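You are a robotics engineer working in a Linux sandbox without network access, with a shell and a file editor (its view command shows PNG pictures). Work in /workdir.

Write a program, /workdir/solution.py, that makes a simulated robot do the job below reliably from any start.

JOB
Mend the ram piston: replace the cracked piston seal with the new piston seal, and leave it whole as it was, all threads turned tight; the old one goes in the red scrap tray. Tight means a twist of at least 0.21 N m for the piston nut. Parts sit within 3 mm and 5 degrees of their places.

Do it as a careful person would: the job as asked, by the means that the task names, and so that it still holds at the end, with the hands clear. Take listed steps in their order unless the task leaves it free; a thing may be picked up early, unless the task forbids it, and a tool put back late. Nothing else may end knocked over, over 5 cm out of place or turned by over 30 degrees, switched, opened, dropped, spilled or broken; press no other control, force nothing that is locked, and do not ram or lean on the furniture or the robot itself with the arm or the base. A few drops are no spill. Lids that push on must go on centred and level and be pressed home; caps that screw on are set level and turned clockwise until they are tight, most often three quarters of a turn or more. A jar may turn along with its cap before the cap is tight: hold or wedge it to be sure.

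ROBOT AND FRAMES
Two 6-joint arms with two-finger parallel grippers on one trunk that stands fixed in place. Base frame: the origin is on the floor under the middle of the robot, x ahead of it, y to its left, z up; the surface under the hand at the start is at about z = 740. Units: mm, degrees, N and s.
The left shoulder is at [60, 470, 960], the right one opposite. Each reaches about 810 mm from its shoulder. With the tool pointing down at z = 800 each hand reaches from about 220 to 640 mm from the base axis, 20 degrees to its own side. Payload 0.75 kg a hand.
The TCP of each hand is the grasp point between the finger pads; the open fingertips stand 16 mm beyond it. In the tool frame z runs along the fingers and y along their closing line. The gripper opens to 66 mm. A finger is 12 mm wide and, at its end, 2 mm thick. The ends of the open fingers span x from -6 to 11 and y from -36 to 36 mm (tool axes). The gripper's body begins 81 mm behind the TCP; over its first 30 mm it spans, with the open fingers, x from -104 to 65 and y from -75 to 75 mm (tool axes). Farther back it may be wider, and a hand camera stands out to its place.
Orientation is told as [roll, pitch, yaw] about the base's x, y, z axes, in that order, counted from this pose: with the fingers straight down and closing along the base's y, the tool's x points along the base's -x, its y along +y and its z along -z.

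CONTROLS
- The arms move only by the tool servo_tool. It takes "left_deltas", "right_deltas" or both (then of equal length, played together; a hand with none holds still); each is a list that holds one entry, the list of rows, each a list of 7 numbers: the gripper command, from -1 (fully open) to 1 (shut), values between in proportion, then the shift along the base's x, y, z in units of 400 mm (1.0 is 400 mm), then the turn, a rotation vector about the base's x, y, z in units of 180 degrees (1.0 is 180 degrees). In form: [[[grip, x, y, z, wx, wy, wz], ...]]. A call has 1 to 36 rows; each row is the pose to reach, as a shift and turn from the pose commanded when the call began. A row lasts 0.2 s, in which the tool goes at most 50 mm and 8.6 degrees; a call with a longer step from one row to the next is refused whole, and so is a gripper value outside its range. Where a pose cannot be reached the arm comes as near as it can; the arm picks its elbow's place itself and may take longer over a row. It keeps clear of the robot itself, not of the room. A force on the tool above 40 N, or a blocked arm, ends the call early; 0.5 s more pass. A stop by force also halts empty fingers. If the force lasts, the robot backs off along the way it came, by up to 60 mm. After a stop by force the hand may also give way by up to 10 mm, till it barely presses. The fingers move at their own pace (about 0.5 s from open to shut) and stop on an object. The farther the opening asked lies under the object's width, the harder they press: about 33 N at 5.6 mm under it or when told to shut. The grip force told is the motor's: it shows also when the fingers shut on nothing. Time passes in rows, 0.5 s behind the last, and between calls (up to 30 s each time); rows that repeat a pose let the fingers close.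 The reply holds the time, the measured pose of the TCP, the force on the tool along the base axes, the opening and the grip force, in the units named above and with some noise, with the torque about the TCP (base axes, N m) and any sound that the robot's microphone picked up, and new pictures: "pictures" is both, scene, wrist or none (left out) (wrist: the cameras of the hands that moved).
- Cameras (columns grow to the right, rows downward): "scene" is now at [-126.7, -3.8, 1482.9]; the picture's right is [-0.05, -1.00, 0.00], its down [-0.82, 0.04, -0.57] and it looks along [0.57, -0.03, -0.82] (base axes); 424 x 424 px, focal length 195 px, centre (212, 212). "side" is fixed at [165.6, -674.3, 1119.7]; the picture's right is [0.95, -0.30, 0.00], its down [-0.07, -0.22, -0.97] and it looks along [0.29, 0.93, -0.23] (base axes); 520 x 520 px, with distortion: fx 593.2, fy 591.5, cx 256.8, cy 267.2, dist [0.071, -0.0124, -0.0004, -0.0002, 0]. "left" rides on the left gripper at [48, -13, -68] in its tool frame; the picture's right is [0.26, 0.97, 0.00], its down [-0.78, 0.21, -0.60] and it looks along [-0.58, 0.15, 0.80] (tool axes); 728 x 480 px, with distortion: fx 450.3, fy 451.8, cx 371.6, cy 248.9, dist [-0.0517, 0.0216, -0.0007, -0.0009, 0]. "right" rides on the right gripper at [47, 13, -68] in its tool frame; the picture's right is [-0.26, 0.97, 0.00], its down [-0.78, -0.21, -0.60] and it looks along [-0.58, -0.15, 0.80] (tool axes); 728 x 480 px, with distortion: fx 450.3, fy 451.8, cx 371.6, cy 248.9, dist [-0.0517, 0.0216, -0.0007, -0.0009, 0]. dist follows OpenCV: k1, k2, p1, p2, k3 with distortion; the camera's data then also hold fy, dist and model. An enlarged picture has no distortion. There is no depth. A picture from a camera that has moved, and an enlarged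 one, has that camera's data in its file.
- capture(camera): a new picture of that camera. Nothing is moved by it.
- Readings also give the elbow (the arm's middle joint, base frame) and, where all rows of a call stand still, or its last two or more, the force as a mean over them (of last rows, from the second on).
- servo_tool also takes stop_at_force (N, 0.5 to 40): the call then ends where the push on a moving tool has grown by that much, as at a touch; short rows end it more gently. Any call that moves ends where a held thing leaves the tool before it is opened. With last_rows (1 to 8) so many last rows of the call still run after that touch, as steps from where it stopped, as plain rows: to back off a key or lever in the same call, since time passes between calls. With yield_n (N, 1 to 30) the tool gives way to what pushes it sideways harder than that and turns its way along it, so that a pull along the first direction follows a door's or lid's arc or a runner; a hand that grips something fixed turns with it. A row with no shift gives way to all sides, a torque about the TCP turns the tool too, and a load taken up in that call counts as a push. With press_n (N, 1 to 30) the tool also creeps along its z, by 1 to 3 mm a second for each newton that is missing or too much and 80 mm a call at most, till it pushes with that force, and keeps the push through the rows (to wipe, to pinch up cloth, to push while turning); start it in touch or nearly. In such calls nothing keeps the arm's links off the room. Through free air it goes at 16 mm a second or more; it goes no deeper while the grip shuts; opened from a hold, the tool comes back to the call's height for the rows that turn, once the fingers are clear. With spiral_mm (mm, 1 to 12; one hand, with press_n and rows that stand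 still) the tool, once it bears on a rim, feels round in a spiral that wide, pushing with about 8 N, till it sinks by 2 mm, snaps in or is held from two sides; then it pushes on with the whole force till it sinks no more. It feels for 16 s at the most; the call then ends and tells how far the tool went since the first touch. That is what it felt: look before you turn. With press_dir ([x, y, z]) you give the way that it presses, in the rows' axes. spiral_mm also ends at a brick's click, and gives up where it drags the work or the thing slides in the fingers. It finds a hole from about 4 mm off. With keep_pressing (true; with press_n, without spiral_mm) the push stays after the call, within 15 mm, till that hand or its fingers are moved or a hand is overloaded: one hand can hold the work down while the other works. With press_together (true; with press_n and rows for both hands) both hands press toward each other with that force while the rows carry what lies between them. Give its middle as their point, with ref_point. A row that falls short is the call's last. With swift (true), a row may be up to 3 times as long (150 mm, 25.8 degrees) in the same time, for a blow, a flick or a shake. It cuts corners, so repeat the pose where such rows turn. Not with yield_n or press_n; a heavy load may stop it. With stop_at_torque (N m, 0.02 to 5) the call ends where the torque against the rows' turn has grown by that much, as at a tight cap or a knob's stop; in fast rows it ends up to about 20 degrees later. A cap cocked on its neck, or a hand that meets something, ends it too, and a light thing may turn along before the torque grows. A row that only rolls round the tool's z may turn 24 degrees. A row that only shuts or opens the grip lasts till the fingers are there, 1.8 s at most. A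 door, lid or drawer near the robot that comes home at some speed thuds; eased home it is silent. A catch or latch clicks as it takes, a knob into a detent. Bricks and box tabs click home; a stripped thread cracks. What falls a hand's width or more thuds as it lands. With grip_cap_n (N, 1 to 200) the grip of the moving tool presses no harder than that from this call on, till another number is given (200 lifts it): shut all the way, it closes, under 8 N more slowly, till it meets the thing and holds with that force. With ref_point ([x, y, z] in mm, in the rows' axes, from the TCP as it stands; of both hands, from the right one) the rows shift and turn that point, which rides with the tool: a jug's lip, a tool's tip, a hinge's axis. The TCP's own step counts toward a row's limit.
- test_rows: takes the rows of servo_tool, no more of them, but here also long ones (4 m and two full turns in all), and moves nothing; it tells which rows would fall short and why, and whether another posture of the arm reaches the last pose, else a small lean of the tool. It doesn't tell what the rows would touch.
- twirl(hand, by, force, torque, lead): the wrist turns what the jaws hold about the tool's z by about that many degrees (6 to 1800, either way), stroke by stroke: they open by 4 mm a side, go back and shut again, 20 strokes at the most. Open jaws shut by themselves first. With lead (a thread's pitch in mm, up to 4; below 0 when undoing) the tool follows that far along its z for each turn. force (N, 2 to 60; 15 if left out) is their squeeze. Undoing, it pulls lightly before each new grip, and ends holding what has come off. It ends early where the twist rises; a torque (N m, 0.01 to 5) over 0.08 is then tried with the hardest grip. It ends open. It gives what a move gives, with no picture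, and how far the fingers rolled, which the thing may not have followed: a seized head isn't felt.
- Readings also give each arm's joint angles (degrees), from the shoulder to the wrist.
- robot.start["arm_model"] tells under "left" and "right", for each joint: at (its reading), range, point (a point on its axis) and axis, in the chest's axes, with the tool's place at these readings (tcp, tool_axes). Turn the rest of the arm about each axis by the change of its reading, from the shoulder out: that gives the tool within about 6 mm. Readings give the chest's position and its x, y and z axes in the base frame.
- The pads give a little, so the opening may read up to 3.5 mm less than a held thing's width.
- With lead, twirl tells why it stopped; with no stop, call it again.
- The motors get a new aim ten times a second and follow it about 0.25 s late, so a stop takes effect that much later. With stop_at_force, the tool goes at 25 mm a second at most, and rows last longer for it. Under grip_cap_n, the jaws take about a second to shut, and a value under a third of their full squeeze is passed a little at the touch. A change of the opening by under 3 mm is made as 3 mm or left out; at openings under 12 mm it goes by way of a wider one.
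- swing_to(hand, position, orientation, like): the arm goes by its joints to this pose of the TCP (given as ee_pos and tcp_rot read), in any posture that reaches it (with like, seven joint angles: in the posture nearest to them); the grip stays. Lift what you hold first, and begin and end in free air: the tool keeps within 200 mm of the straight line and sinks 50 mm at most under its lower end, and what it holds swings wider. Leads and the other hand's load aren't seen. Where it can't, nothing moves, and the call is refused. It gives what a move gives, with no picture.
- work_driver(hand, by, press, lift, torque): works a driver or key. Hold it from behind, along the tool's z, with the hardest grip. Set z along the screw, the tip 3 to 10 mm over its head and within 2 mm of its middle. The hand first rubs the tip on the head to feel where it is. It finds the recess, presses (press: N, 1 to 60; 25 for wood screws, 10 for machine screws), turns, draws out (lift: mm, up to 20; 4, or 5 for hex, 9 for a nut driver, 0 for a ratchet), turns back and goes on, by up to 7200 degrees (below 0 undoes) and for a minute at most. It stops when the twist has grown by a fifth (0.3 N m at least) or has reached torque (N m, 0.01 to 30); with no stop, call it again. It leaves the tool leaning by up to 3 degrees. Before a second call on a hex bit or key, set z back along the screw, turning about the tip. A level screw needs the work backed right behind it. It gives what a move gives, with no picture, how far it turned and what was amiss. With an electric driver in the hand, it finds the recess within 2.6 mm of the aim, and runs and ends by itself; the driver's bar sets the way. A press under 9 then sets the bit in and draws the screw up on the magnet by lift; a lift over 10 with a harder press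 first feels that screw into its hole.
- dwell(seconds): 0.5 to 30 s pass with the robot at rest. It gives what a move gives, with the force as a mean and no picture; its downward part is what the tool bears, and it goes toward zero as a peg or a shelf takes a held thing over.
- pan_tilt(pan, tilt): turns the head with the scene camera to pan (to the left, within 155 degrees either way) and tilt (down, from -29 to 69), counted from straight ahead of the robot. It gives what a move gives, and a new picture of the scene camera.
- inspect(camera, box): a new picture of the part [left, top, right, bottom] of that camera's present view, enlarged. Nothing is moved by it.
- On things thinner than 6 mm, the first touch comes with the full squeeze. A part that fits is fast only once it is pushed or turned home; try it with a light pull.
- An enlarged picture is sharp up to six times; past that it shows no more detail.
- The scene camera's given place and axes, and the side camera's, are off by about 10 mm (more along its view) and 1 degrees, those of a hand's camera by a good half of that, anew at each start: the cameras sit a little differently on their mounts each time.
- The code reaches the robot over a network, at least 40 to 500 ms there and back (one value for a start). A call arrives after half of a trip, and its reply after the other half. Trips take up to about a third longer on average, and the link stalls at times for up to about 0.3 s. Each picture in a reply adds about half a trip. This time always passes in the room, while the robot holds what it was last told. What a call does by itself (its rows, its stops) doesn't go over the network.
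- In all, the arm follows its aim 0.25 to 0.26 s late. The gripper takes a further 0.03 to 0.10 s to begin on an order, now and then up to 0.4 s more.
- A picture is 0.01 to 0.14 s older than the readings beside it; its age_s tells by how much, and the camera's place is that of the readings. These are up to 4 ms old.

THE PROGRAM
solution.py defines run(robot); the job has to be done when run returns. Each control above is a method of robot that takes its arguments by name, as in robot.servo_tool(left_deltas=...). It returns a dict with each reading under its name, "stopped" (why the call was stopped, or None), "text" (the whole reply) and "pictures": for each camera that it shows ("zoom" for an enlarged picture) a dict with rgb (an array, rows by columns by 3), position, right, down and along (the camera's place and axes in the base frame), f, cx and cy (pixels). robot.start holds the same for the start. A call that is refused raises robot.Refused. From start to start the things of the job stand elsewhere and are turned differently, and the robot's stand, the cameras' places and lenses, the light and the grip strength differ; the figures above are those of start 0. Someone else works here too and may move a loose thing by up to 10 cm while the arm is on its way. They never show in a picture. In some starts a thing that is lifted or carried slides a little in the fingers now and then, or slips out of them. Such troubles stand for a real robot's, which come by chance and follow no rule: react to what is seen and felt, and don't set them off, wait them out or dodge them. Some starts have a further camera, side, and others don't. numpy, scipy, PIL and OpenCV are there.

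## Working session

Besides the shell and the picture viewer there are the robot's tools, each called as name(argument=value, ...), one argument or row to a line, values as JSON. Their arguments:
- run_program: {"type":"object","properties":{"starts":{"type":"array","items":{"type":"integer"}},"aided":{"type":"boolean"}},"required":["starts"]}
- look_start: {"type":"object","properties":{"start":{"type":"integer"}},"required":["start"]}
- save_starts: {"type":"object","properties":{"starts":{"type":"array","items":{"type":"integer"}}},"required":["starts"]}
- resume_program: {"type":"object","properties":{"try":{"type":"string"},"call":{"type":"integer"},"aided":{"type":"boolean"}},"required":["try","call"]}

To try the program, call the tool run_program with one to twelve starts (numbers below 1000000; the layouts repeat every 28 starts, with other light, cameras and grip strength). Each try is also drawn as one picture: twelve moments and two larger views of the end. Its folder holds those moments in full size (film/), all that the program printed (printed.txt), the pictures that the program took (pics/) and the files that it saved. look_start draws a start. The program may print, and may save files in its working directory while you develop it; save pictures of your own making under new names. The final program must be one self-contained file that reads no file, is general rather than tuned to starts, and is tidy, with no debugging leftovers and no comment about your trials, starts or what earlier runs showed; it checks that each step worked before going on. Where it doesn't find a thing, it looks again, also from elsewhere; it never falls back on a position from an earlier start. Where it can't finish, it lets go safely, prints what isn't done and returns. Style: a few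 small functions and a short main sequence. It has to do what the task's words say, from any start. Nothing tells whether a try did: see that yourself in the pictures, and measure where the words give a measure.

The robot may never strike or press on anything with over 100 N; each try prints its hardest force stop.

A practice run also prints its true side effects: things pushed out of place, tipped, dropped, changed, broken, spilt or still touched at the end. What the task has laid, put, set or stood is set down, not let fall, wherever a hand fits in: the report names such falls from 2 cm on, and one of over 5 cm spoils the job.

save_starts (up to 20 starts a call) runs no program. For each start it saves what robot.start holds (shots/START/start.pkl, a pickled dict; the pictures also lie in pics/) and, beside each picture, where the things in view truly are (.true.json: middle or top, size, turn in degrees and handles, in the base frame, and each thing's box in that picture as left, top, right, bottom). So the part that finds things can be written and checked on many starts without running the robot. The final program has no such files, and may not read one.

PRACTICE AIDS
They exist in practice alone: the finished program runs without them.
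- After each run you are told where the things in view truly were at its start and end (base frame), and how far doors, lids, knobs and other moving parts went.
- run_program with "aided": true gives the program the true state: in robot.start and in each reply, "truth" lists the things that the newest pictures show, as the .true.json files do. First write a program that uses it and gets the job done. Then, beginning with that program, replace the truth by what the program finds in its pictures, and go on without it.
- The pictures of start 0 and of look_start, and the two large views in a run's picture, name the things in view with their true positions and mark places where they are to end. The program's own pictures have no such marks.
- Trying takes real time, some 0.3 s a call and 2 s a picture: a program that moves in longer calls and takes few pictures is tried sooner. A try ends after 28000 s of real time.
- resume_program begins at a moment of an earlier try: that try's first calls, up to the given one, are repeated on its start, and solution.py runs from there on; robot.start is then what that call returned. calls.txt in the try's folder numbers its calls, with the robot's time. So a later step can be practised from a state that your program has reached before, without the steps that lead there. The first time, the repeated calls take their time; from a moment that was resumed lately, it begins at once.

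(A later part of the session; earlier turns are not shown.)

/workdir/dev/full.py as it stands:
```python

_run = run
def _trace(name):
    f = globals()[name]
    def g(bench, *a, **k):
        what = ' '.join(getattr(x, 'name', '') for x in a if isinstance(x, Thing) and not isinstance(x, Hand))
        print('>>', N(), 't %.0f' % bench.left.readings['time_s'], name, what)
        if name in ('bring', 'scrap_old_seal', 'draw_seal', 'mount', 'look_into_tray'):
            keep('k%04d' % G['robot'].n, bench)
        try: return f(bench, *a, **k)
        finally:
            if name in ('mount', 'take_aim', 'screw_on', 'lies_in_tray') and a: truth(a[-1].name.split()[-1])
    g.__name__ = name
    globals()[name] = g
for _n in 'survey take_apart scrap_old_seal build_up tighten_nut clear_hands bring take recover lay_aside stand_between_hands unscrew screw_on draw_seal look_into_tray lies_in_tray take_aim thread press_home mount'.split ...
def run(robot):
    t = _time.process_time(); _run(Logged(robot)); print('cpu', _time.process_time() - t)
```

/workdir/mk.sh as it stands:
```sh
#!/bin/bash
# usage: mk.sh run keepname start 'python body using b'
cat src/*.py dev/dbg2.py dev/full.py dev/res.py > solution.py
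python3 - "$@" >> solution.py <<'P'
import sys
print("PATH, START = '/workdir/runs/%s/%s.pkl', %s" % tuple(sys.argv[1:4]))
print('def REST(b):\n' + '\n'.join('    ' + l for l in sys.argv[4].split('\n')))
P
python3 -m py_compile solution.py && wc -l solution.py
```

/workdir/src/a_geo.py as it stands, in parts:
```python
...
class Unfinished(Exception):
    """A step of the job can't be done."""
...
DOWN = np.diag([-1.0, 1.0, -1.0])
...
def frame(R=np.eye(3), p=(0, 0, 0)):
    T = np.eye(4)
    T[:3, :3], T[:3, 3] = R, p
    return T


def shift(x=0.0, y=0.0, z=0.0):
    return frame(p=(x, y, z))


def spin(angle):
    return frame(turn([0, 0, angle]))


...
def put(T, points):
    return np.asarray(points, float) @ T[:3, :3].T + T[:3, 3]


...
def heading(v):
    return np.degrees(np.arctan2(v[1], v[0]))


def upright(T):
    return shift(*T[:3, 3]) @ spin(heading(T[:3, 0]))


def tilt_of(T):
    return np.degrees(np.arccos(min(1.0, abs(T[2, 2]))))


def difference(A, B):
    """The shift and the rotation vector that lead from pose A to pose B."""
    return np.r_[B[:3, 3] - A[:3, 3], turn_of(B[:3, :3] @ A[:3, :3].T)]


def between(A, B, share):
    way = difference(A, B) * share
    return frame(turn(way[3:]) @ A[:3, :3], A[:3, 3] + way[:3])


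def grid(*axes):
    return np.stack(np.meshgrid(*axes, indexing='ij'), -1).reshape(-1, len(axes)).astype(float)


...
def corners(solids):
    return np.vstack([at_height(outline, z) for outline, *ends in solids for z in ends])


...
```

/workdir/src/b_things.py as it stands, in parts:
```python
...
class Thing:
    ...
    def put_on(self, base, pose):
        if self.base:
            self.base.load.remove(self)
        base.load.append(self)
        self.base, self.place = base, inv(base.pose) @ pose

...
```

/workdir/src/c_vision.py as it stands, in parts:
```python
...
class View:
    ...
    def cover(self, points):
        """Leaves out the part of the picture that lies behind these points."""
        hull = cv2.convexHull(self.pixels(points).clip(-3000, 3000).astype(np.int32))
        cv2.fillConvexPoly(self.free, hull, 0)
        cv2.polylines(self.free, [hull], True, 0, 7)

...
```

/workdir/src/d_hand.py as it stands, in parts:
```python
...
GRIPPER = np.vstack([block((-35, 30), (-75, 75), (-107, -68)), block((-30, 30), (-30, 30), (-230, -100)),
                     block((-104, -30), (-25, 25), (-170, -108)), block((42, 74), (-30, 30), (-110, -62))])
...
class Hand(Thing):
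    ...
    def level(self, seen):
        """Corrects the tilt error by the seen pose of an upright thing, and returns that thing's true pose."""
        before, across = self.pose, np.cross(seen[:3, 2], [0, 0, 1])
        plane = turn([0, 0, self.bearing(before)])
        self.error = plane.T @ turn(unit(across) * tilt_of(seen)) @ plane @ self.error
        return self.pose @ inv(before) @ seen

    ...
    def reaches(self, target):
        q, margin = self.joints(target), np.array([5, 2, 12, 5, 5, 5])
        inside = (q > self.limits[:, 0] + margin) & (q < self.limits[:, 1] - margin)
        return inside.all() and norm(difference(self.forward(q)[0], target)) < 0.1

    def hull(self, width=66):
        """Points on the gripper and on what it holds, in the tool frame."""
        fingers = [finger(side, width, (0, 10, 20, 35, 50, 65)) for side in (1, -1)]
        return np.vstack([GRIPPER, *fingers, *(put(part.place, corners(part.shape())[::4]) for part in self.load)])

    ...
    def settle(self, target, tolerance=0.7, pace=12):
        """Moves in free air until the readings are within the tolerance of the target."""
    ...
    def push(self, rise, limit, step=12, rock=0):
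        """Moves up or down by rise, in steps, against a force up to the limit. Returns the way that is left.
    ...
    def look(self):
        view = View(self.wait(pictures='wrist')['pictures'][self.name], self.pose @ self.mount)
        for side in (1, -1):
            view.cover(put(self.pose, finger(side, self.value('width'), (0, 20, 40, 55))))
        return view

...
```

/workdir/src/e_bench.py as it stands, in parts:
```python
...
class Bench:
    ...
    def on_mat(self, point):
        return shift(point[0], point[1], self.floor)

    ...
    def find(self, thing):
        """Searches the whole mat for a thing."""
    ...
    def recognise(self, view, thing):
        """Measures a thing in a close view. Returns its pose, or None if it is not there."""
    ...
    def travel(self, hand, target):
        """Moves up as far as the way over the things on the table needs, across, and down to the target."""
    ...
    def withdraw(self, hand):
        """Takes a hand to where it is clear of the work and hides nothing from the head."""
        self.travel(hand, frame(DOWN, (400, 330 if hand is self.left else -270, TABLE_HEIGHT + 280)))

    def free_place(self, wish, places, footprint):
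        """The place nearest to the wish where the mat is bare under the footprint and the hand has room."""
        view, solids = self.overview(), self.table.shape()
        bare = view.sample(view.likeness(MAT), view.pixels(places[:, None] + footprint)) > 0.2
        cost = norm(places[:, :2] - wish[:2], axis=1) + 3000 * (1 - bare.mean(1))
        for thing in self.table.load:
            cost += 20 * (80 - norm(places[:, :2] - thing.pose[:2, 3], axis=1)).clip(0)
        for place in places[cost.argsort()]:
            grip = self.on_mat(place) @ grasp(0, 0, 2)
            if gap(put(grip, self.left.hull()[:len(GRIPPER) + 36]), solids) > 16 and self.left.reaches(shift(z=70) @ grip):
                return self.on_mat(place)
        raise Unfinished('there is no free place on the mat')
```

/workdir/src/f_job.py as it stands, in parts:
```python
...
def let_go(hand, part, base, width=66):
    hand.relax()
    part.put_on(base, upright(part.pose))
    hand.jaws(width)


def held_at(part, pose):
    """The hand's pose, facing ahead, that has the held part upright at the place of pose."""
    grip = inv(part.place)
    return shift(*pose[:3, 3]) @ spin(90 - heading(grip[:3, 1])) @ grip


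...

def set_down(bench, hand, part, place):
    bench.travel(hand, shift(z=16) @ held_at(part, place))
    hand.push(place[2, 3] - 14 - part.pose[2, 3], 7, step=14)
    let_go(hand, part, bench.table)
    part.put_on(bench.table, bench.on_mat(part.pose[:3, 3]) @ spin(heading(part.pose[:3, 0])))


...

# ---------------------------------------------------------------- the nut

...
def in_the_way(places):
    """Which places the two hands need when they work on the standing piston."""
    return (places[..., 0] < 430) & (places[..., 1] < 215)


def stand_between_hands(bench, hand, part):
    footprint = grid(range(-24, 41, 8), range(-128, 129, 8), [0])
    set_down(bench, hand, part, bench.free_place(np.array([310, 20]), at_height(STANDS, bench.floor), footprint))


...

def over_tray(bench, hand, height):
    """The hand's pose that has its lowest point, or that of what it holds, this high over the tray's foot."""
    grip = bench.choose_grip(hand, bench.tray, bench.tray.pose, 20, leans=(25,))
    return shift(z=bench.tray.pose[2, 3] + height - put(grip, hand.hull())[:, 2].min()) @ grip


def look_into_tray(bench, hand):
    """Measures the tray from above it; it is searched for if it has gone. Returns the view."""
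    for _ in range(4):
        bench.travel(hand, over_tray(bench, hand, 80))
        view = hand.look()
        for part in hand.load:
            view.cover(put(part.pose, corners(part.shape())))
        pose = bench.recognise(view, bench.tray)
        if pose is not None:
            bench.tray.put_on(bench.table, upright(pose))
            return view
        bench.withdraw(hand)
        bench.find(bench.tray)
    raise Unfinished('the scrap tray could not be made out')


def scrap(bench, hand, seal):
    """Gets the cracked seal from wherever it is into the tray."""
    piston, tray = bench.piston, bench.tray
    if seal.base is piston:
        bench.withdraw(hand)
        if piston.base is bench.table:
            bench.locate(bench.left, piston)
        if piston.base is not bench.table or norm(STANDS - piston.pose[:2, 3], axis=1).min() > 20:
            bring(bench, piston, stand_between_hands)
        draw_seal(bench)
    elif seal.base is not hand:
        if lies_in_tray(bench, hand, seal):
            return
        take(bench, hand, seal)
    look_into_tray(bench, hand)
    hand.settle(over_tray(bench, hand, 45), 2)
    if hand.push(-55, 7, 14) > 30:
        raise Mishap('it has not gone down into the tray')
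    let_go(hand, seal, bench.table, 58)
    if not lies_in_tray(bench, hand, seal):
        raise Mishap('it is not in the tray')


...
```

View /workdir/pics/v25.png

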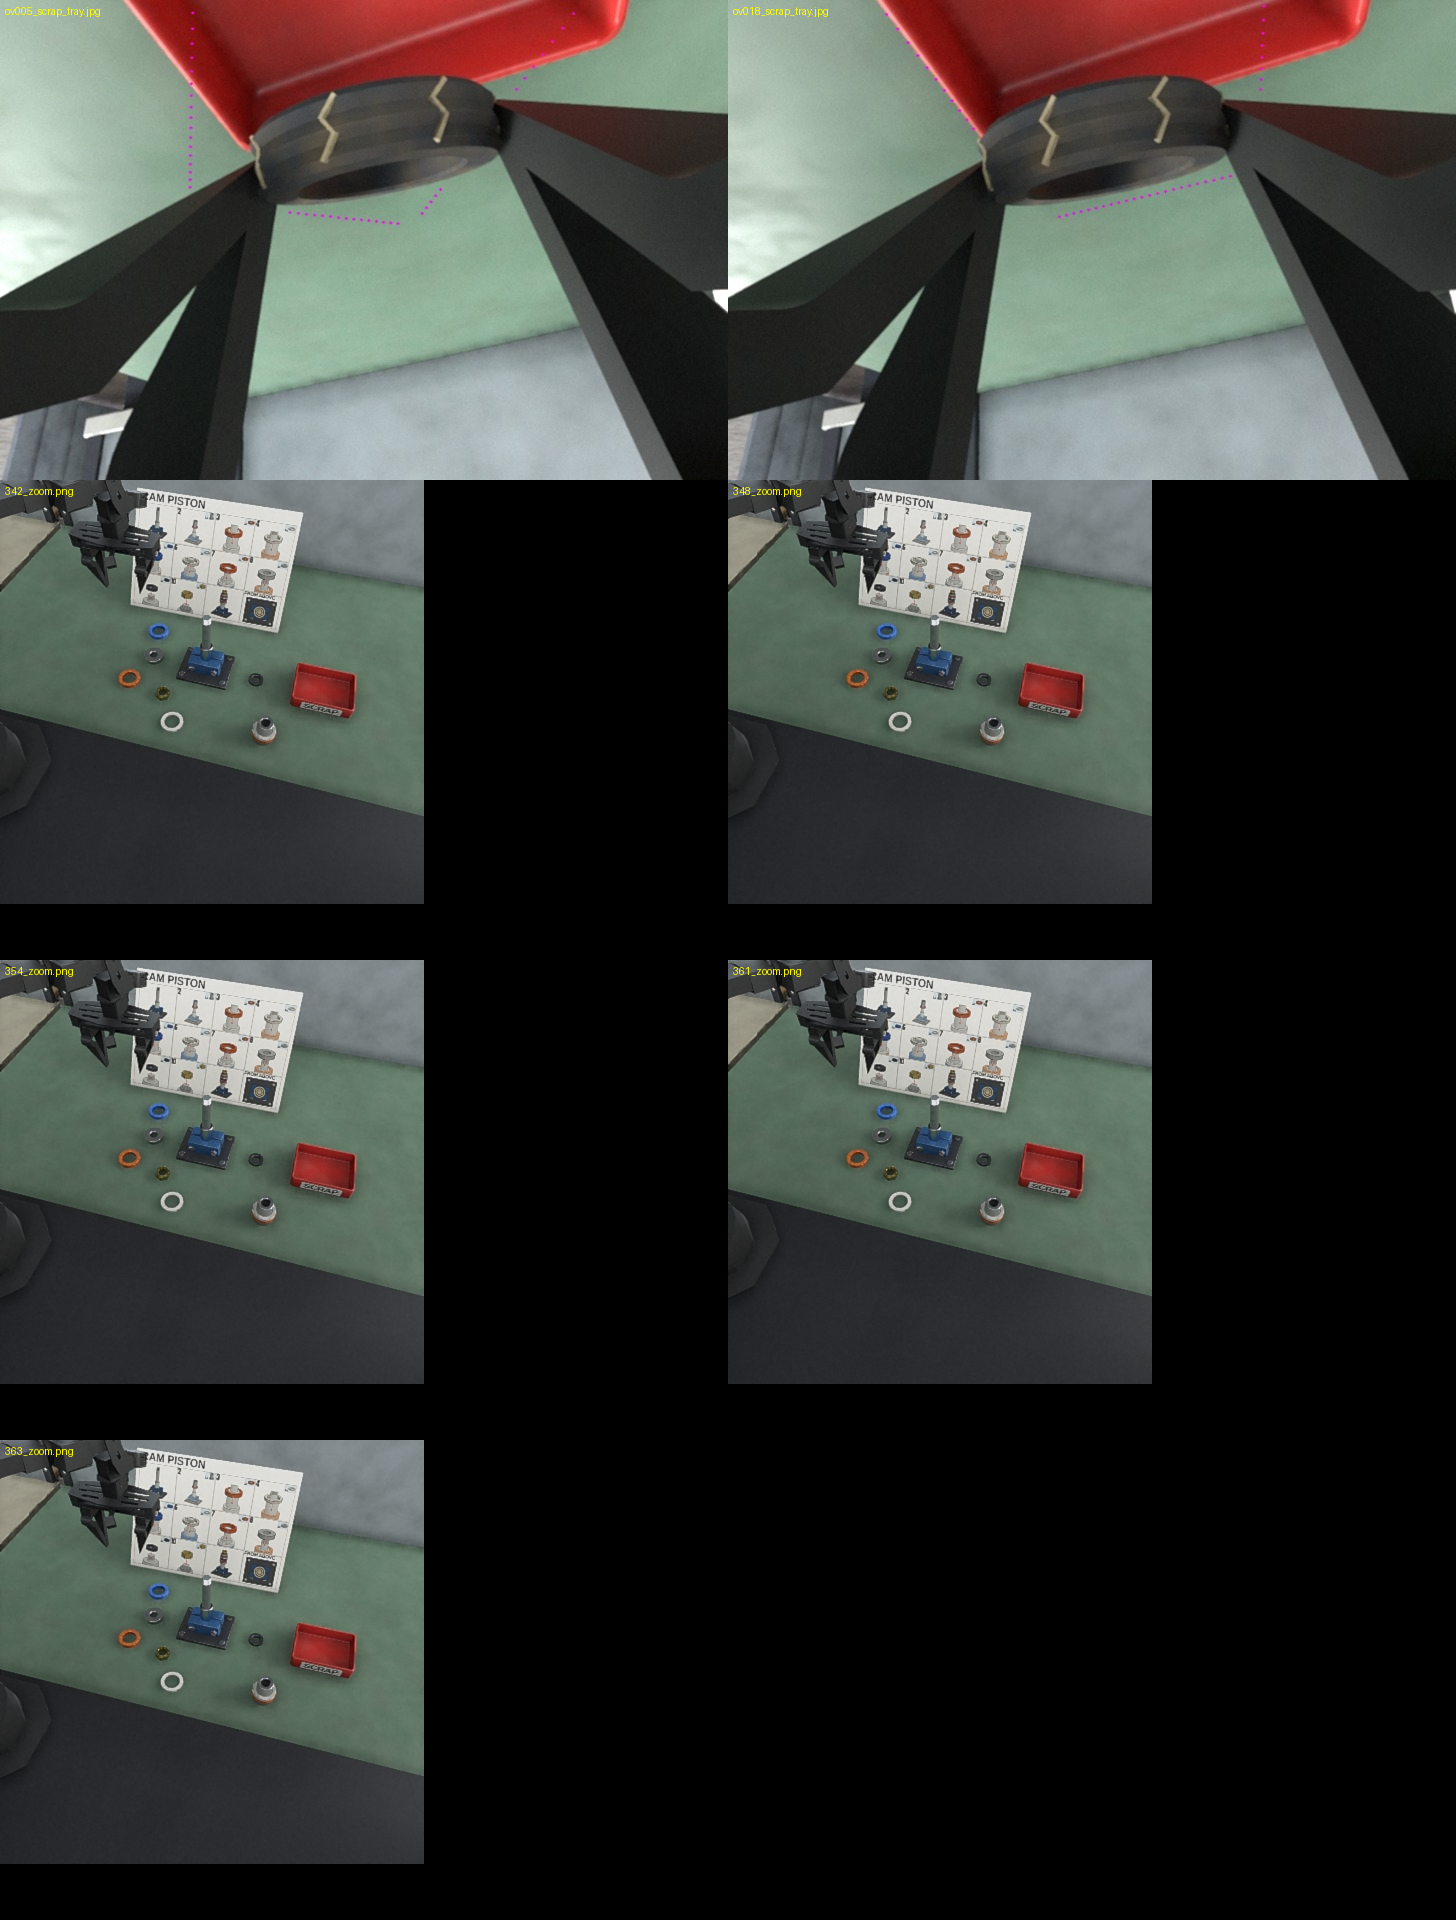

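```bash
cd /workdir && python3 - <<'E'
s=open('src/f_job.py').read()
old=s[s.index("def set_down("):s.index("# ---------------------------------------------------------------- the nut")]
new='''def held_over(part, place, height):
    """The hand's pose that has the held part this high over a place, as level as a lean of 25 degrees makes it."""
    grip = between(frame(DOWN), held_at(part, np.eye(4)), 25 / max(25, tilt_of(part.place)))
    points = put(grip @ part.place, corners(part.solids))
    return shift(*(place[:3, 3] - [*points[:, :2].mean(0), points[:, 2].min() - height])) @ grip


def set_down(bench, hand, part, place):
    bench.travel(hand, held_over(part, place, 14))
    hand.push(-30, 7, step=14)
    let_go(hand, part, bench.table)
    part.put_on(bench.table, bench.on_mat(part.pose[:3, 3]) @ spin(heading(part.pose[:3, 0])))


def lay_aside(bench, hand, part):
    """Lays a part on the mat near the ram, leaving room for the work with both hands."""
    places = grid(range(290, 501, 10), range(-280, 571, 10), [bench.floor])
    footprint = grid(range(-24, 41, 8), range(-56, 57, 8), [0])
    set_down(bench, hand, part, bench.free_place(hand, bench.ram.pose[:3, 3], places[~in_the_way(places)], footprint))


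'''
s=s.replace(old,new)
s=s.replace("bench.free_place(np.array([310, 20]),","bench.free_place(hand, np.array([310, 20]),")
old=s[s.index("def over_tray("):s.index("def scrap(")]
new='''def look_into_tray(bench, hand):
    """Measures the tray from above; it is searched for if it has gone. Returns the view."""
    tray = bench.tray
    for _ in range(4):
        expected = tray.pose
        bench.travel(hand, shift(*tray.pose[:3, 3]) @ frame(DOWN, (-55, 0, 165)))
        view = hand.look()
        for part in hand.load:
            view.cover(put(part.pose, corners(part.solids)))
        pose = bench.recognise(view, tray)
        if pose is None:
            bench.withdraw(hand)
            bench.find(tray)
            continue
        tray.put_on(bench.table, upright(hand.level(pose)))
        view.pose = hand.pose @ hand.mount
        if norm(difference(expected, tray.pose)[:3]) < 40:
            return view
    raise Unfinished('the scrap tray could not be made out')


'''
s=s.replace(old,new)
s=s.replace("hand.settle(over_tray(bench, hand, 45), 2)\n    if hand.push(-55, 7, 14) > 30:","hand.settle(held_over(seal, tray.pose, 45), 2, 20)\n    if hand.push(-55, 8, 14) > 30:")
open('src/f_job.py','w').write(s)
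s=open('src/e_bench.py').read()
s=s.replace("def free_place(self, wish,","def free_place(self, hand, wish,").replace("put(grip, self.left.hull()[:len(GRIPPER) + 36]), solids) > 16 and self.left.reaches(","put(grip, hand.hull()[:len(GRIPPER) + 36]), solids) > 16 and hand.reaches(")
open('src/e_bench.py','w').write(s)
E
./mk.sh 024_start0 k0286 0 'b.withdraw(b.left); b.right.move(frame(DOWN, b.right.pose[:3, 3]))
scrap_old_seal(b); build_up(b); tighten_nut(b)'
```

```text
1283 solution.py
```

resume_program(
  try="024_start0",
  call=286,
  aided=true,
)

```text
start 0: the program crashed; ended at 601 s after 59 calls; force stops 0; side effects: none; picture: runs/026_start0/film.png
truly, at the start (base frame, mm): piston body middle [460.0, 180.0, 854.0], turned -90.0 degrees; guide ring middle [460.0, 180.0, 842.0], turned -90.0 degrees; back-up ring middle [460.0, 180.0, 850.0], turned -90.0 degrees; new piston seal middle [544.0, 334.0, 746.0], turned -79.0 degrees; back-up ring middle [460.0, 180.0, 869.0], turned -90.0 degrees; guide ring middle [460.0, 180.0, 878.0], turned -90.0 degrees; piston end plate middle [460.0, 180.0, 888.0], turned -90.0 degrees; thrust washer middle [460.0, 180.0, 898.0], turned -90.0 degrees; piston nut middle [460.0, 180.0, 909.0], turned -90.0 degrees; cracked piston seal middle [460.0, 180.0, 860.0], turned -90.0 degrees; scrap top [460.0, -105.0, 744.0], turned -90.0 degrees; red scrap tray middle [460.0, -105.0, 757.0], turned -90.0 degrees
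truly, at the end (base frame, mm): piston body middle [311.0, 10.0, 769.0], turned -89.0 degrees; guide ring middle [311.0, 10.0, 757.0], turned -90.0 degrees; back-up ring middle [311.0, 10.0, 765.0], turned -91.0 degrees; new piston seal middle [544.0, 334.0, 746.0], turned -79.0 degrees; back-up ring middle [290.0, 212.0, 743.0], turned -105.0 degrees; guide ring middle [377.0, 348.0, 745.0], turned -99.0 degrees; piston end plate middle [460.0, 316.0, 746.0], turned -91.0 degrees; thrust washer middle [457.0, 54.0, 744.0], turned -90.0 degrees; piston nut middle [356.0, 256.0, 747.0], turned -151.0 degrees; cracked piston seal middle [443.0, -100.0, 750.0], turned -171.0 degrees; scrap top [461.0, -104.0, 744.0], turned -90.0 degrees; red scrap tray middle [461.0, -104.0, 757.0], turned -90.0 degrees; leaflet middle [723.0, 238.0, 873.0], turned -89.0 degrees
-0.1  0.1  0.1] [446.8 -96.6 904.8] [ 0.1 -0.1 -0.1] F [1.8, 1.2, -0.6] Tz 0.11 w 57.8
    #47 search [ 502.  -128.   740.8] 0.65
    #47 fit scrap tray on table q 0.30 [ 496.6 -124.9  740.2] [-0.   0.2 89.6] moved [ -3.4 -28.9  -0.6] tilt 0.2
    #49 r settle(1) miss [ 0.4  1.1  1.1  0.2 -0.1  0. ] [ 399.6 -271.1 1018.9] [-0.2  0.1 -0. ] F [4.0, 3.3, 1.6] Tz -0.11 w 57.8
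    #50 search [500.  -96.  740.8] 0.67
    #52 r settle(1) miss [-0.8  0.3  0.7 -0.  -0.1  0.1] [445.8 -96.3 905.1] [ 0.   0.1 -0.1] F [-6.1, -6.4, -0.8] Tz 0.05 w 57.8
    #53 search [ 504.  -126.   740.8] 0.67
    #53 fit scrap tray on table q 0.24 [ 504.8 -124.   740.9] [ 0.3  0.4 90.2] moved [  4.8 -28.    0.2] tilt 0.4
    #55 r settle(1) miss [ 1.1  0.5 -0.2  0.1 -0.2  0.2] [ 398.9 -270.5 1020.2] [-0.1  0.2 -0.2] F [0.5, 1.9, 1.9] Tz -0.06 w 57.8
    #56 search [500.  -96.  740.8] 0.66
      truth [('new pisto', [544.0, 334.0, 746.0], 0), ('cracked p', [443.0, -100.0, 750.0], 0)]
KEEP end #56 t 595.2
>> #56 t 595 clear_hands 
    #57 r jaws(1) 66.0 [ 399.1 -271.4 1019.8] [-0.3  0.2 -0.2] F [-0.1, 0.7, 0.8] Tz -0.01 w 65.8
Traceback (most recent call last):
  File "solution.py", line 1278, in run
    try: REST(b)
         ~~~~^^^
  File "solution.py", line 1283, in REST
    scrap_old_seal(b); build_up(b); tighten_nut(b)
    ~~~~~~~~~~~~~~^^^
  File "solution.py", line 1267, in g
    try: return f(bench, *a, **k)
                ~^^^^^^^^^^^^^^^^
  File "solution.py", line 1147, in scrap_old_seal
    persist(bench, bench.right, bench.old_seal, scrap)
    ~~~~~~~^^^^^^^^^^^^^^^^^^^^^^^^^^^^^^^^^^^^^^^^^^^
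  File "solution.py", line 820, in persist
    return step(bench, hand, part)
  File "solution.py", line 1041, in scrap
    if not lies_in_tray(bench, hand, seal):
           ~~~~~~~~~~~~^^^^^^^^^^^^^^^^^^^
  File "solution.py", line 1267, in g
    try: return f(bench, *a, **k)
                ~^^^^^^^^^^^^^^^^
  File "solution.py", line 1046, in lies_in_tray
    view = look_into_tray(bench, hand)
  File "solution.py", line 1267, in g
    try: return f(bench, *a, **k)
                ~^^^^^^^^^^^^^^^^
  File "solution.py", line 1019, in look_into_tray
    raise Unfinished('the scrap tray could not be made out')
<run_path>.Unfinished: the scrap tray could not be made out
```

```bash
cd /workdir; cut -c1-190 runs/026_start0/printed.txt | head -330
```

```text
    #2 l settle(1) miss [-1.4  0.7 -0.4  0.1  0.3  0.3] [ 401.4  329.3 1020.4] [-0.1 -0.3 -0.3] F [1.6, -1.2, -0.4] Tz -0.07 w 65.8
>> #3 t 510 scrap_old_seal 
KEEP k0003 #3 t 510.0
>> #3 t 510 look_into_tray 
KEEP k0003 #3 t 510.0
    #5 r settle(1) miss [-0.6 -1.9  0.3  0.1  0.  -0.1] [ 417.6 -110.1  905.5] [-0.1 -0.   0.1] F [-0.2, 1.1, -1.5] Tz -0.07 w 49.5
    #6 search [516.  -88.  740.8] 0.64
    #6 fit scrap tray on table q 0.20 [516.  -88.8 742.1] [-1.2  0.7 39.8] moved [44.  23.2  1.3] tilt 1.4
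    #8 r settle(1) miss [ 1.4  0.7  0.   0.1 -0.3 -0.3] [ 398.6 -270.7 1020. ] [-0.1  0.3  0.3] F [0.6, 0.9, 1.2] Tz -0.06 w 49.0
    #10 search [ 468.  -120.   740.8] 0.69
    #12 r settle(1) miss [-0.8 -0.5  1.4 -0.1  0.3  0. ] [ 413.8 -119.5  904.4] [ 0.1 -0.3 -0. ] F [1.7, 1.3, 0.3] Tz 0.08 w 49.0
    #13 search [ 510.  -106.   740.8] 0.64
    #13 fit scrap tray on table q 0.19 [ 512.9 -107.1  740.5] [ 0.1  0.1 -0.5] moved [44.9 12.9 -0.3] tilt 0.2
    #15 r settle(1) miss [ 1.2  2.6 -0.1  0.2 -0.3  0.2] [ 398.8 -272.6 1020.1] [-0.2  0.3 -0.2] F [-1.7, -0.1, -1.7] Tz -0.07 w 49.0
    #16 search [ 472.  -112.   740.8] 0.69
    #18 r settle(1) miss [-2.4 -0.1  0.2 -0.3  0.3  0. ] [ 419.4 -111.9  905.6] [ 0.3 -0.3 -0. ] F [3.6, 2.5, 0.1] Tz 0.0 w 49.0
    #19 search [444.  -98.  740.8] 0.62
    #19 fit scrap tray on table q 0.77 [444.5 -97.6 740.5] [-0.3  1.2 92.9] moved [-27.5  14.4  -0.2] tilt 1.1
    #23 r settle(4) miss [ 0.4 -1.6 -0.2 -0.2  0.  -0.1] [444.  -92.9 817.5] [  0.1 -25.    0.1] F [-0.2, 0.8, -0.8] Tz 0.05 w 49.0
    #34 r push(11) -55.0 -> 8.0 [440.9 -92.7 770.5] [  0.6 -24.3  -0.6] F [1.0, -0.5, 1.6] Tz 0.02 w 48.8
    #36 r jaws(1) 58.0 [439.6 -93.7 768.6] [  0.8 -24.3  -0.3] F [1.5, 1.8, 0.5] Tz -0.01 w 57.8
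>> #36 t 563 lies_in_tray cracked seal
>> #36 t 563 look_into_tray 
KEEP k0036 #36 t 563.2
    #39 search [ 486.  -104.8  741. ] 0.70
    #39 fit scrap tray on table q 0.53 [ 483.9 -103.   743.2] [ 2.1  1.6 92.5] moved [37.9 -8.2  2.2] tilt 2.3
    #41 search [ 498.4 -131.7  747.1] 0.69
    #41 fit scrap tray on table q 0.19 [ 495.2 -127.1  746.8] [  0.1  -0.  139.5] moved [  4.8 -23.5  -0.3] tilt 0.0
    #43 r settle(1) miss [-0.6 -1.2  1.6 -0.2  0.  -0.3] [ 400.6 -268.8 1018.4] [ 0.2 -0.   0.3] F [3.3, 3.5, 1.5] Tz -0.03 w 57.8
    #44 search [500.  -96.  740.8] 0.66
    #46 r settle(1) miss [-1.8  0.6  1.  -0.1  0.1  0.1] [446.8 -96.6 904.8] [ 0.1 -0.1 -0.1] F [1.8, 1.2, -0.6] Tz 0.11 w 57.8
    #47 search [ 502.  -128.   740.8] 0.65
    #47 fit scrap tray on table q 0.30 [ 496.6 -124.9  740.2] [-0.   0.2 89.6] moved [ -3.4 -28.9  -0.6] tilt 0.2
    #49 r settle(1) miss [ 0.4  1.1  1.1  0.2 -0.1  0. ] [ 399.6 -271.1 1018.9] [-0.2  0.1 -0. ] F [4.0, 3.3, 1.6] Tz -0.11 w 57.8
    #50 search [500.  -96.  740.8] 0.67
    #52 r settle(1) miss [-0.8  0.3  0.7 -0.  -0.1  0.1] [445.8 -96.3 905.1] [ 0.   0.1 -0.1] F [-6.1, -6.4, -0.8] Tz 0.05 w 57.8
    #53 search [ 504.  -126.   740.8] 0.67
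    #53 fit scrap tray on table q 0.24 [ 504.8 -124.   740.9] [ 0.3  0.4 90.2] moved [  4.8 -28.    0.2] tilt 0.4
    #55 r settle(1) miss [ 1.1  0.5 -0.2  0.1 -0.2  0.2] [ 398.9 -270.5 1020.2] [-0.1  0.2 -0.2] F [0.5, 1.9, 1.9] Tz -0.06 w 57.8
    #56 search [500.  -96.  740.8] 0.66
      truth [('new pisto', [544.0, 334.0, 746.0], 0), ('cracked p', [443.0, -100.0, 750.0], 0)]
KEEP end #56 t 595.2
>> #56 t 595 clear_hands 
    #57 r jaws(1) 66.0 [ 399.1 -271.4 1019.8] [-0.3  0.2 -0.2] F [-0.1, 0.7, 0.8] Tz -0.01 w 65.8
Traceback (most recent call last):
  File "solution.py", line 1278, in run
    try: REST(b)
         ~~~~^^^
  File "solution.py", line 1283, in REST
    scrap_old_seal(b); build_up(b); tighten_nut(b)
    ~~~~~~~~~~~~~~^^^
  File "solution.py", line 1267, in g
    try: return f(bench, *a, **k)
                ~^^^^^^^^^^^^^^^^
  File "solution.py", line 1147, in scrap_old_seal
    persist(bench, bench.right, bench.old_seal, scrap)
    ~~~~~~~^^^^^^^^^^^^^^^^^^^^^^^^^^^^^^^^^^^^^^^^^^^
  File "solution.py", line 820, in persist
    return step(bench, hand, part)
  File "solution.py", line 1041, in scrap
    if not lies_in_tray(bench, hand, seal):
           ~~~~~~~~~~~~^^^^^^^^^^^^^^^^^^^
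  File "solution.py", line 1267, in g
    try: return f(bench, *a, **k)
                ~^^^^^^^^^^^^^^^^
  File "solution.py", line 1046, in lies_in_tray
    view = look_into_tray(bench, hand)
  File "solution.py", line 1267, in g
    try: return f(bench, *a, **k)
                ~^^^^^^^^^^^^^^^^
  File "solution.py", line 1019, in look_into_tray
    raise Unfinished('the scrap tray could not be made out')
<run_path>.Unfinished: the scrap tray could not be made out
```

```bash
cd /workdir && ls && wc -l src/*.py && cat build.sh mk.sh && cat src/a_geo.py src/b_things.py
```

```text
__pycache__
an1.py
an2.py
an3.py
an4.py
build.sh
cal1.pkl
cal1.py
cal2.pkl
cal2.py
cal3.py
dev
m1.py
m2.py
m3.py
m4.py
mk.sh
mm.py
mont.py
off.py
pics
runs
shots
solution.py
src
start0
tab.py
util.py
  161 src/a_geo.py
   98 src/b_things.py
  121 src/c_vision.py
  227 src/d_hand.py
  151 src/e_bench.py
  426 src/f_job.py
 1184 total
#!/bin/bash
# usage: build.sh [experiment]
if [ -n "$1" ]; then cat src/*.py dev/dbg2.py dev/$1.py > solution.py; else cat src/*.py > solution.py; fi
python3 -m py_compile solution.py && wc -l solution.py
#!/bin/bash
# usage: mk.sh run keepname start 'python body using b'
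cat src/*.py dev/dbg2.py dev/full.py dev/res.py > solution.py
python3 - "$@" >> solution.py <<'P'
import sys
print("PATH, START = '/workdir/runs/%s/%s.pkl', %s" % tuple(sys.argv[1:4]))
print('def REST(b):\n' + '\n'.join('    ' + l for l in sys.argv[4].split('\n')))
P
python3 -m py_compile solution.py && wc -l solution.py
"""Replaces the cracked seal of the ram piston.

The left hand takes the stack off the rod and lays it out on the mat. It holds the piston down while the right hand
draws the seal off the hub and scraps it, then builds the stack up again with the new seal and tightens the nut.
Lengths are in mm, angles in degrees, and poses are 4 x 4 matrices in the base frame.
"""
import cv2
import numpy as np
from numpy.linalg import inv, norm
from scipy.spatial.transform import Rotation


class Mishap(Exception):
    """A move went wrong; the step can be tried again."""


class Unfinished(Exception):
    """A step of the job can't be done."""


# ---------------------------------------------------------------- geometry

DOWN = np.diag([-1.0, 1.0, -1.0])


def turn(vector):
    return Rotation.from_rotvec(vector, degrees=True).as_matrix()


def turn_of(R):
    return Rotation.from_matrix(R).as_rotvec(degrees=True)


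def frame(R=np.eye(3), p=(0, 0, 0)):
    T = np.eye(4)
    T[:3, :3], T[:3, 3] = R, p
    return T


def shift(x=0.0, y=0.0, z=0.0):
    return frame(p=(x, y, z))


def spin(angle):
    return frame(turn([0, 0, angle]))


def twist(x):
    return frame(turn(x[3:]), x[:3])


def put(T, points):
    return np.asarray(points, float) @ T[:3, :3].T + T[:3, 3]


def unit(v):
    return v / (norm(v, axis=-1, keepdims=True) + 1e-9)


def heading(v):
    return np.degrees(np.arctan2(v[1], v[0]))


def upright(T):
    return shift(*T[:3, 3]) @ spin(heading(T[:3, 0]))


def tilt_of(T):
    return np.degrees(np.arccos(min(1.0, abs(T[2, 2]))))


def difference(A, B):
    """The shift and the rotation vector that lead from pose A to pose B."""
    return np.r_[B[:3, 3] - A[:3, 3], turn_of(B[:3, :3] @ A[:3, :3].T)]


def between(A, B, share):
    way = difference(A, B) * share
    return frame(turn(way[3:]) @ A[:3, :3], A[:3, 3] + way[:3])


def grid(*axes):
    return np.stack(np.meshgrid(*axes, indexing='ij'), -1).reshape(-1, len(axes)).astype(float)


def polygon(radius, sides=48):
    angles = np.arange(sides) * 2 * np.pi / sides
    return radius * np.c_[np.cos(angles), np.sin(angles)]


def rectangle(a, b):
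    return np.array([[a, b], [-a, b], [-a, -b], [a, -b]], float)


def at_height(outline, z):
    return np.c_[outline, np.full(len(outline), z)]


# A solid is an upright prism: (outline, foot, top).

def moved(solids, T):
    return [(outline @ T[:2, :2].T + T[:2, 3], foot + T[2, 3], top + T[2, 3]) for outline, foot, top in solids]


def corners(solids):
    return np.vstack([at_height(outline, z) for outline, *ends in solids for z in ends])


def depths(points, solid):
    """How far the points lie under each face of a solid."""
    outline, foot, top = solid
    sides = unit((np.roll(outline, -1, 0) - outline)[:, ::-1] * [1, -1])
    return np.c_[(sides * outline).sum(1) - points[:, :2] @ sides.T, top - points[:, 2], points[:, 2] - foot]


def gap(points, solids):
    return min(-depths(points, solid).min(1).max() for solid in solids)


def hidden(points, eye, solids):
    """Which points lie behind one of the solids, seen from the eye."""
    result = np.zeros(len(points), bool)
    for solid in solids:
        depth = depths(points, solid) - 0.15
        rate = depth - depths(eye[None], solid) + 0.15 + 1e-9
        enter = np.where(rate < 0, depth / rate, 0).max(1).clip(0)
        result |= enter < np.where(rate > 0, depth / rate, 1).min(1).clip(None, 1)
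    return result


# An array of edges has a row for each point: the point, then its tangent.

def rim(outline, z):
    if len(outline) > 6:
        return np.c_[at_height(outline, z), at_height(unit(outline[:, ::-1] * [-1, 1]), 0)]
    sides, shares = np.roll(outline, -1, 0) - outline, np.linspace(0.08, 0.92, 24 if len(outline) == 4 else 7)
    points = (outline[:, None] + shares[:, None] * sides[:, None]).reshape(-1, 2)
    return np.c_[at_height(points, z), at_height(np.repeat(unit(sides), len(shares), 0), 0)]


def facing(edges, eye):
    return ((eye[:2] - edges[:, :2]) * edges[:, 4:2:-1] * [1, -1]).sum(1) > 0


def outline_edges(solid, eye):
    """The edges of a solid that stand out when it is seen from the eye."""
    outline, foot, top = solid
    upper, lower = rim(outline, top), rim(outline, foot)
    bearing = outline @ [-eye[1], eye[0]] / ((eye[:2] - outline) @ eye[:2])
    flanks = [[*outline[i], z, 0, 0, 1] for i in (bearing.argmin(), bearing.argmax())
              for z in np.arange(foot + 1.5, top - 1, 2.5)]
    return np.vstack([upper[(facing(upper, eye) != (eye[2] > top)) | (len(outline) <= 6)],
                      lower[facing(lower, eye) != (eye[2] < foot)], *flanks])


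def bore_edges(radius, foot, top, eye):
    """The near edge of a bore's mouth, and what shows of its far end."""
    mouth, end = rim(polygon(radius), top), rim(polygon(radius), foot)
    sight = end[:, :2] + (eye[:2] - end[:, :2]) * (top - foot) / (eye[2] - foot)
    return np.r_[mouth[facing(mouth, eye)], end[norm(sight, axis=1) < radius - 0.2]]


# ---------------------------------------------------------------- the things of the job

# Tones are (brightness, red over green, blue over green) in log units, counted from the mat's.
MAT, RED, BLUE, ORANGE = (0, 0, 0), (-0.65, 2.55, 0.1), (-0.1, -0.6, 1.25), (-0.2, 1.4, -0.75)
BRASS, WHITE, STEEL, BLACK = (-0.2, 0.5, -0.7), (0.55, 0.35, 0.25), (0.2, 0.3, 0.35), (-0.8, 0.3, 0.4)

TABLE_HEIGHT = 740
ROD_TOP, HUB_TOP = 173.5, 142.5
ROD_BORE, HUB_BORE = 10.4, 17.35
NUT_HOME, NUT_TORQUE = 162.5, 0.5


class Thing:
    """A rigid thing whose place is told from the thing (or hand) that carries it.

    marks pairs tones with the points that show them. seat is the height of its foot on the ram, and tip the
    height of the fingertips over its foot when it is gripped, with the jaws that width apart.
    """

    def __init__(self, name, solids=(), marks=(), bore=0.0, seat=0.0, width=0.0, tip=3.5):
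        self.name, self.solids, self.marks, self.bore = name, list(solids), list(marks), bore
        self.seat, self.width, self.tip = seat, width, tip
        self.base, self.place, self.load = None, np.eye(4), []

    @property
    def pose(self):
        return self.base.pose @ self.place if self.base else self.place

    def height_over(self, other):
        return self.pose[2, 3] - other.pose[2, 3]

    def put_on(self, base, pose):
        if self.base:
            self.base.load.remove(self)
        base.load.append(self)
        self.base, self.place = base, inv(base.pose) @ pose

    def shape(self, without=None):
        """Its solids, with those of all that it carries."""
        return self.solids + [solid for thing in self.load if thing is not without
                              for solid in moved(thing.shape(without), thing.place)]

    def edges(self):
        """A function that gives the edges that are seen from an eye point."""
        solids = self.shape()
        screens = moved(self.base.shape(without=self), inv(upright(self.place))) if self.base else []
        screens = [solid for solid in screens if norm(solid[0].mean(0)) < 160]

        def seen_from(eye):
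            edges = np.vstack([outline_edges(solid, eye) for solid in solids])
            edges = edges[~hidden(edges[:, :3], eye, solids)]
            if self.bore and eye[2] > self.solids[-1][2] + 20:
                edges = np.r_[edges, bore_edges(self.bore, self.solids[0][1] + 0.3, self.solids[-1][2] - 0.3, eye)]
            return edges[~hidden(edges[:, :3], eye, screens)]

        return seen_from


def disc(radius, foot, top, sides=48):
    """A turned part as a solid, without its chamfers."""
    chamfer = 0.5 if sides > 6 else 0.2
    return polygon(radius, sides), foot + chamfer, top - chamfer


def circle(radius, z):
    return at_height(polygon(radius, 16), z)


def band(radius, z, half_angle=45):
    """Points on the side of a ring that is turned to the robot."""
    angles = np.radians(np.linspace(-half_angle, half_angle, 11))
    return at_height(-radius * np.c_[np.cos(angles), np.sin(angles)], z)


def ring(name, tone, radius, height, bore, seat, sides=48):
    face = radius * np.cos(np.pi / sides)
    marks = [(tone, circle((face + bore) / 2, height)), (MAT, circle(radius + height + 4, 0))]
    return Thing(name, [disc(radius, 0, height, sides)], marks, bore, seat, 2 * face - 1)


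def make_ram():
    solids = [(rectangle(52, 62), 0, 7.5), (rectangle(27.1, 38.1), 10.5, 43.3), disc(15, 43, 85), disc(10, 84, ROD_TOP)]
    marks = [(ORANGE, band(25, 101.5)), (ORANGE, band(25, 137.5)), (BRASS, circle(13, 176.5)), (MAT, band(95, 0))]
    return Thing('ram', solids, marks)


def make_piston():
    """The piston body with the guide ring and the back-up ring that stay on it."""
    solids = [disc(24, 0, 12), disc(25, 12, 22), disc(24.5, 22, 29), disc(17, 28.5, 58)]
    marks = [(ORANGE, band(25, 17)), (WHITE, band(24.5, 25.5)), (STEEL, circle(13.5, 58)), (MAT, band(36, 0))]
    return Thing('piston body', solids, marks, ROD_BORE, seat=84.5, width=33, tip=44)


def make_tray():
    marks = [(RED, np.r_[rim(rectangle(53, 68), 35)[::6, :3], circle(20, 4)]), (MAT, circle(115, 0))]
    return Thing('scrap tray', [(rectangle(55, 70), 0, 35)], marks)
```

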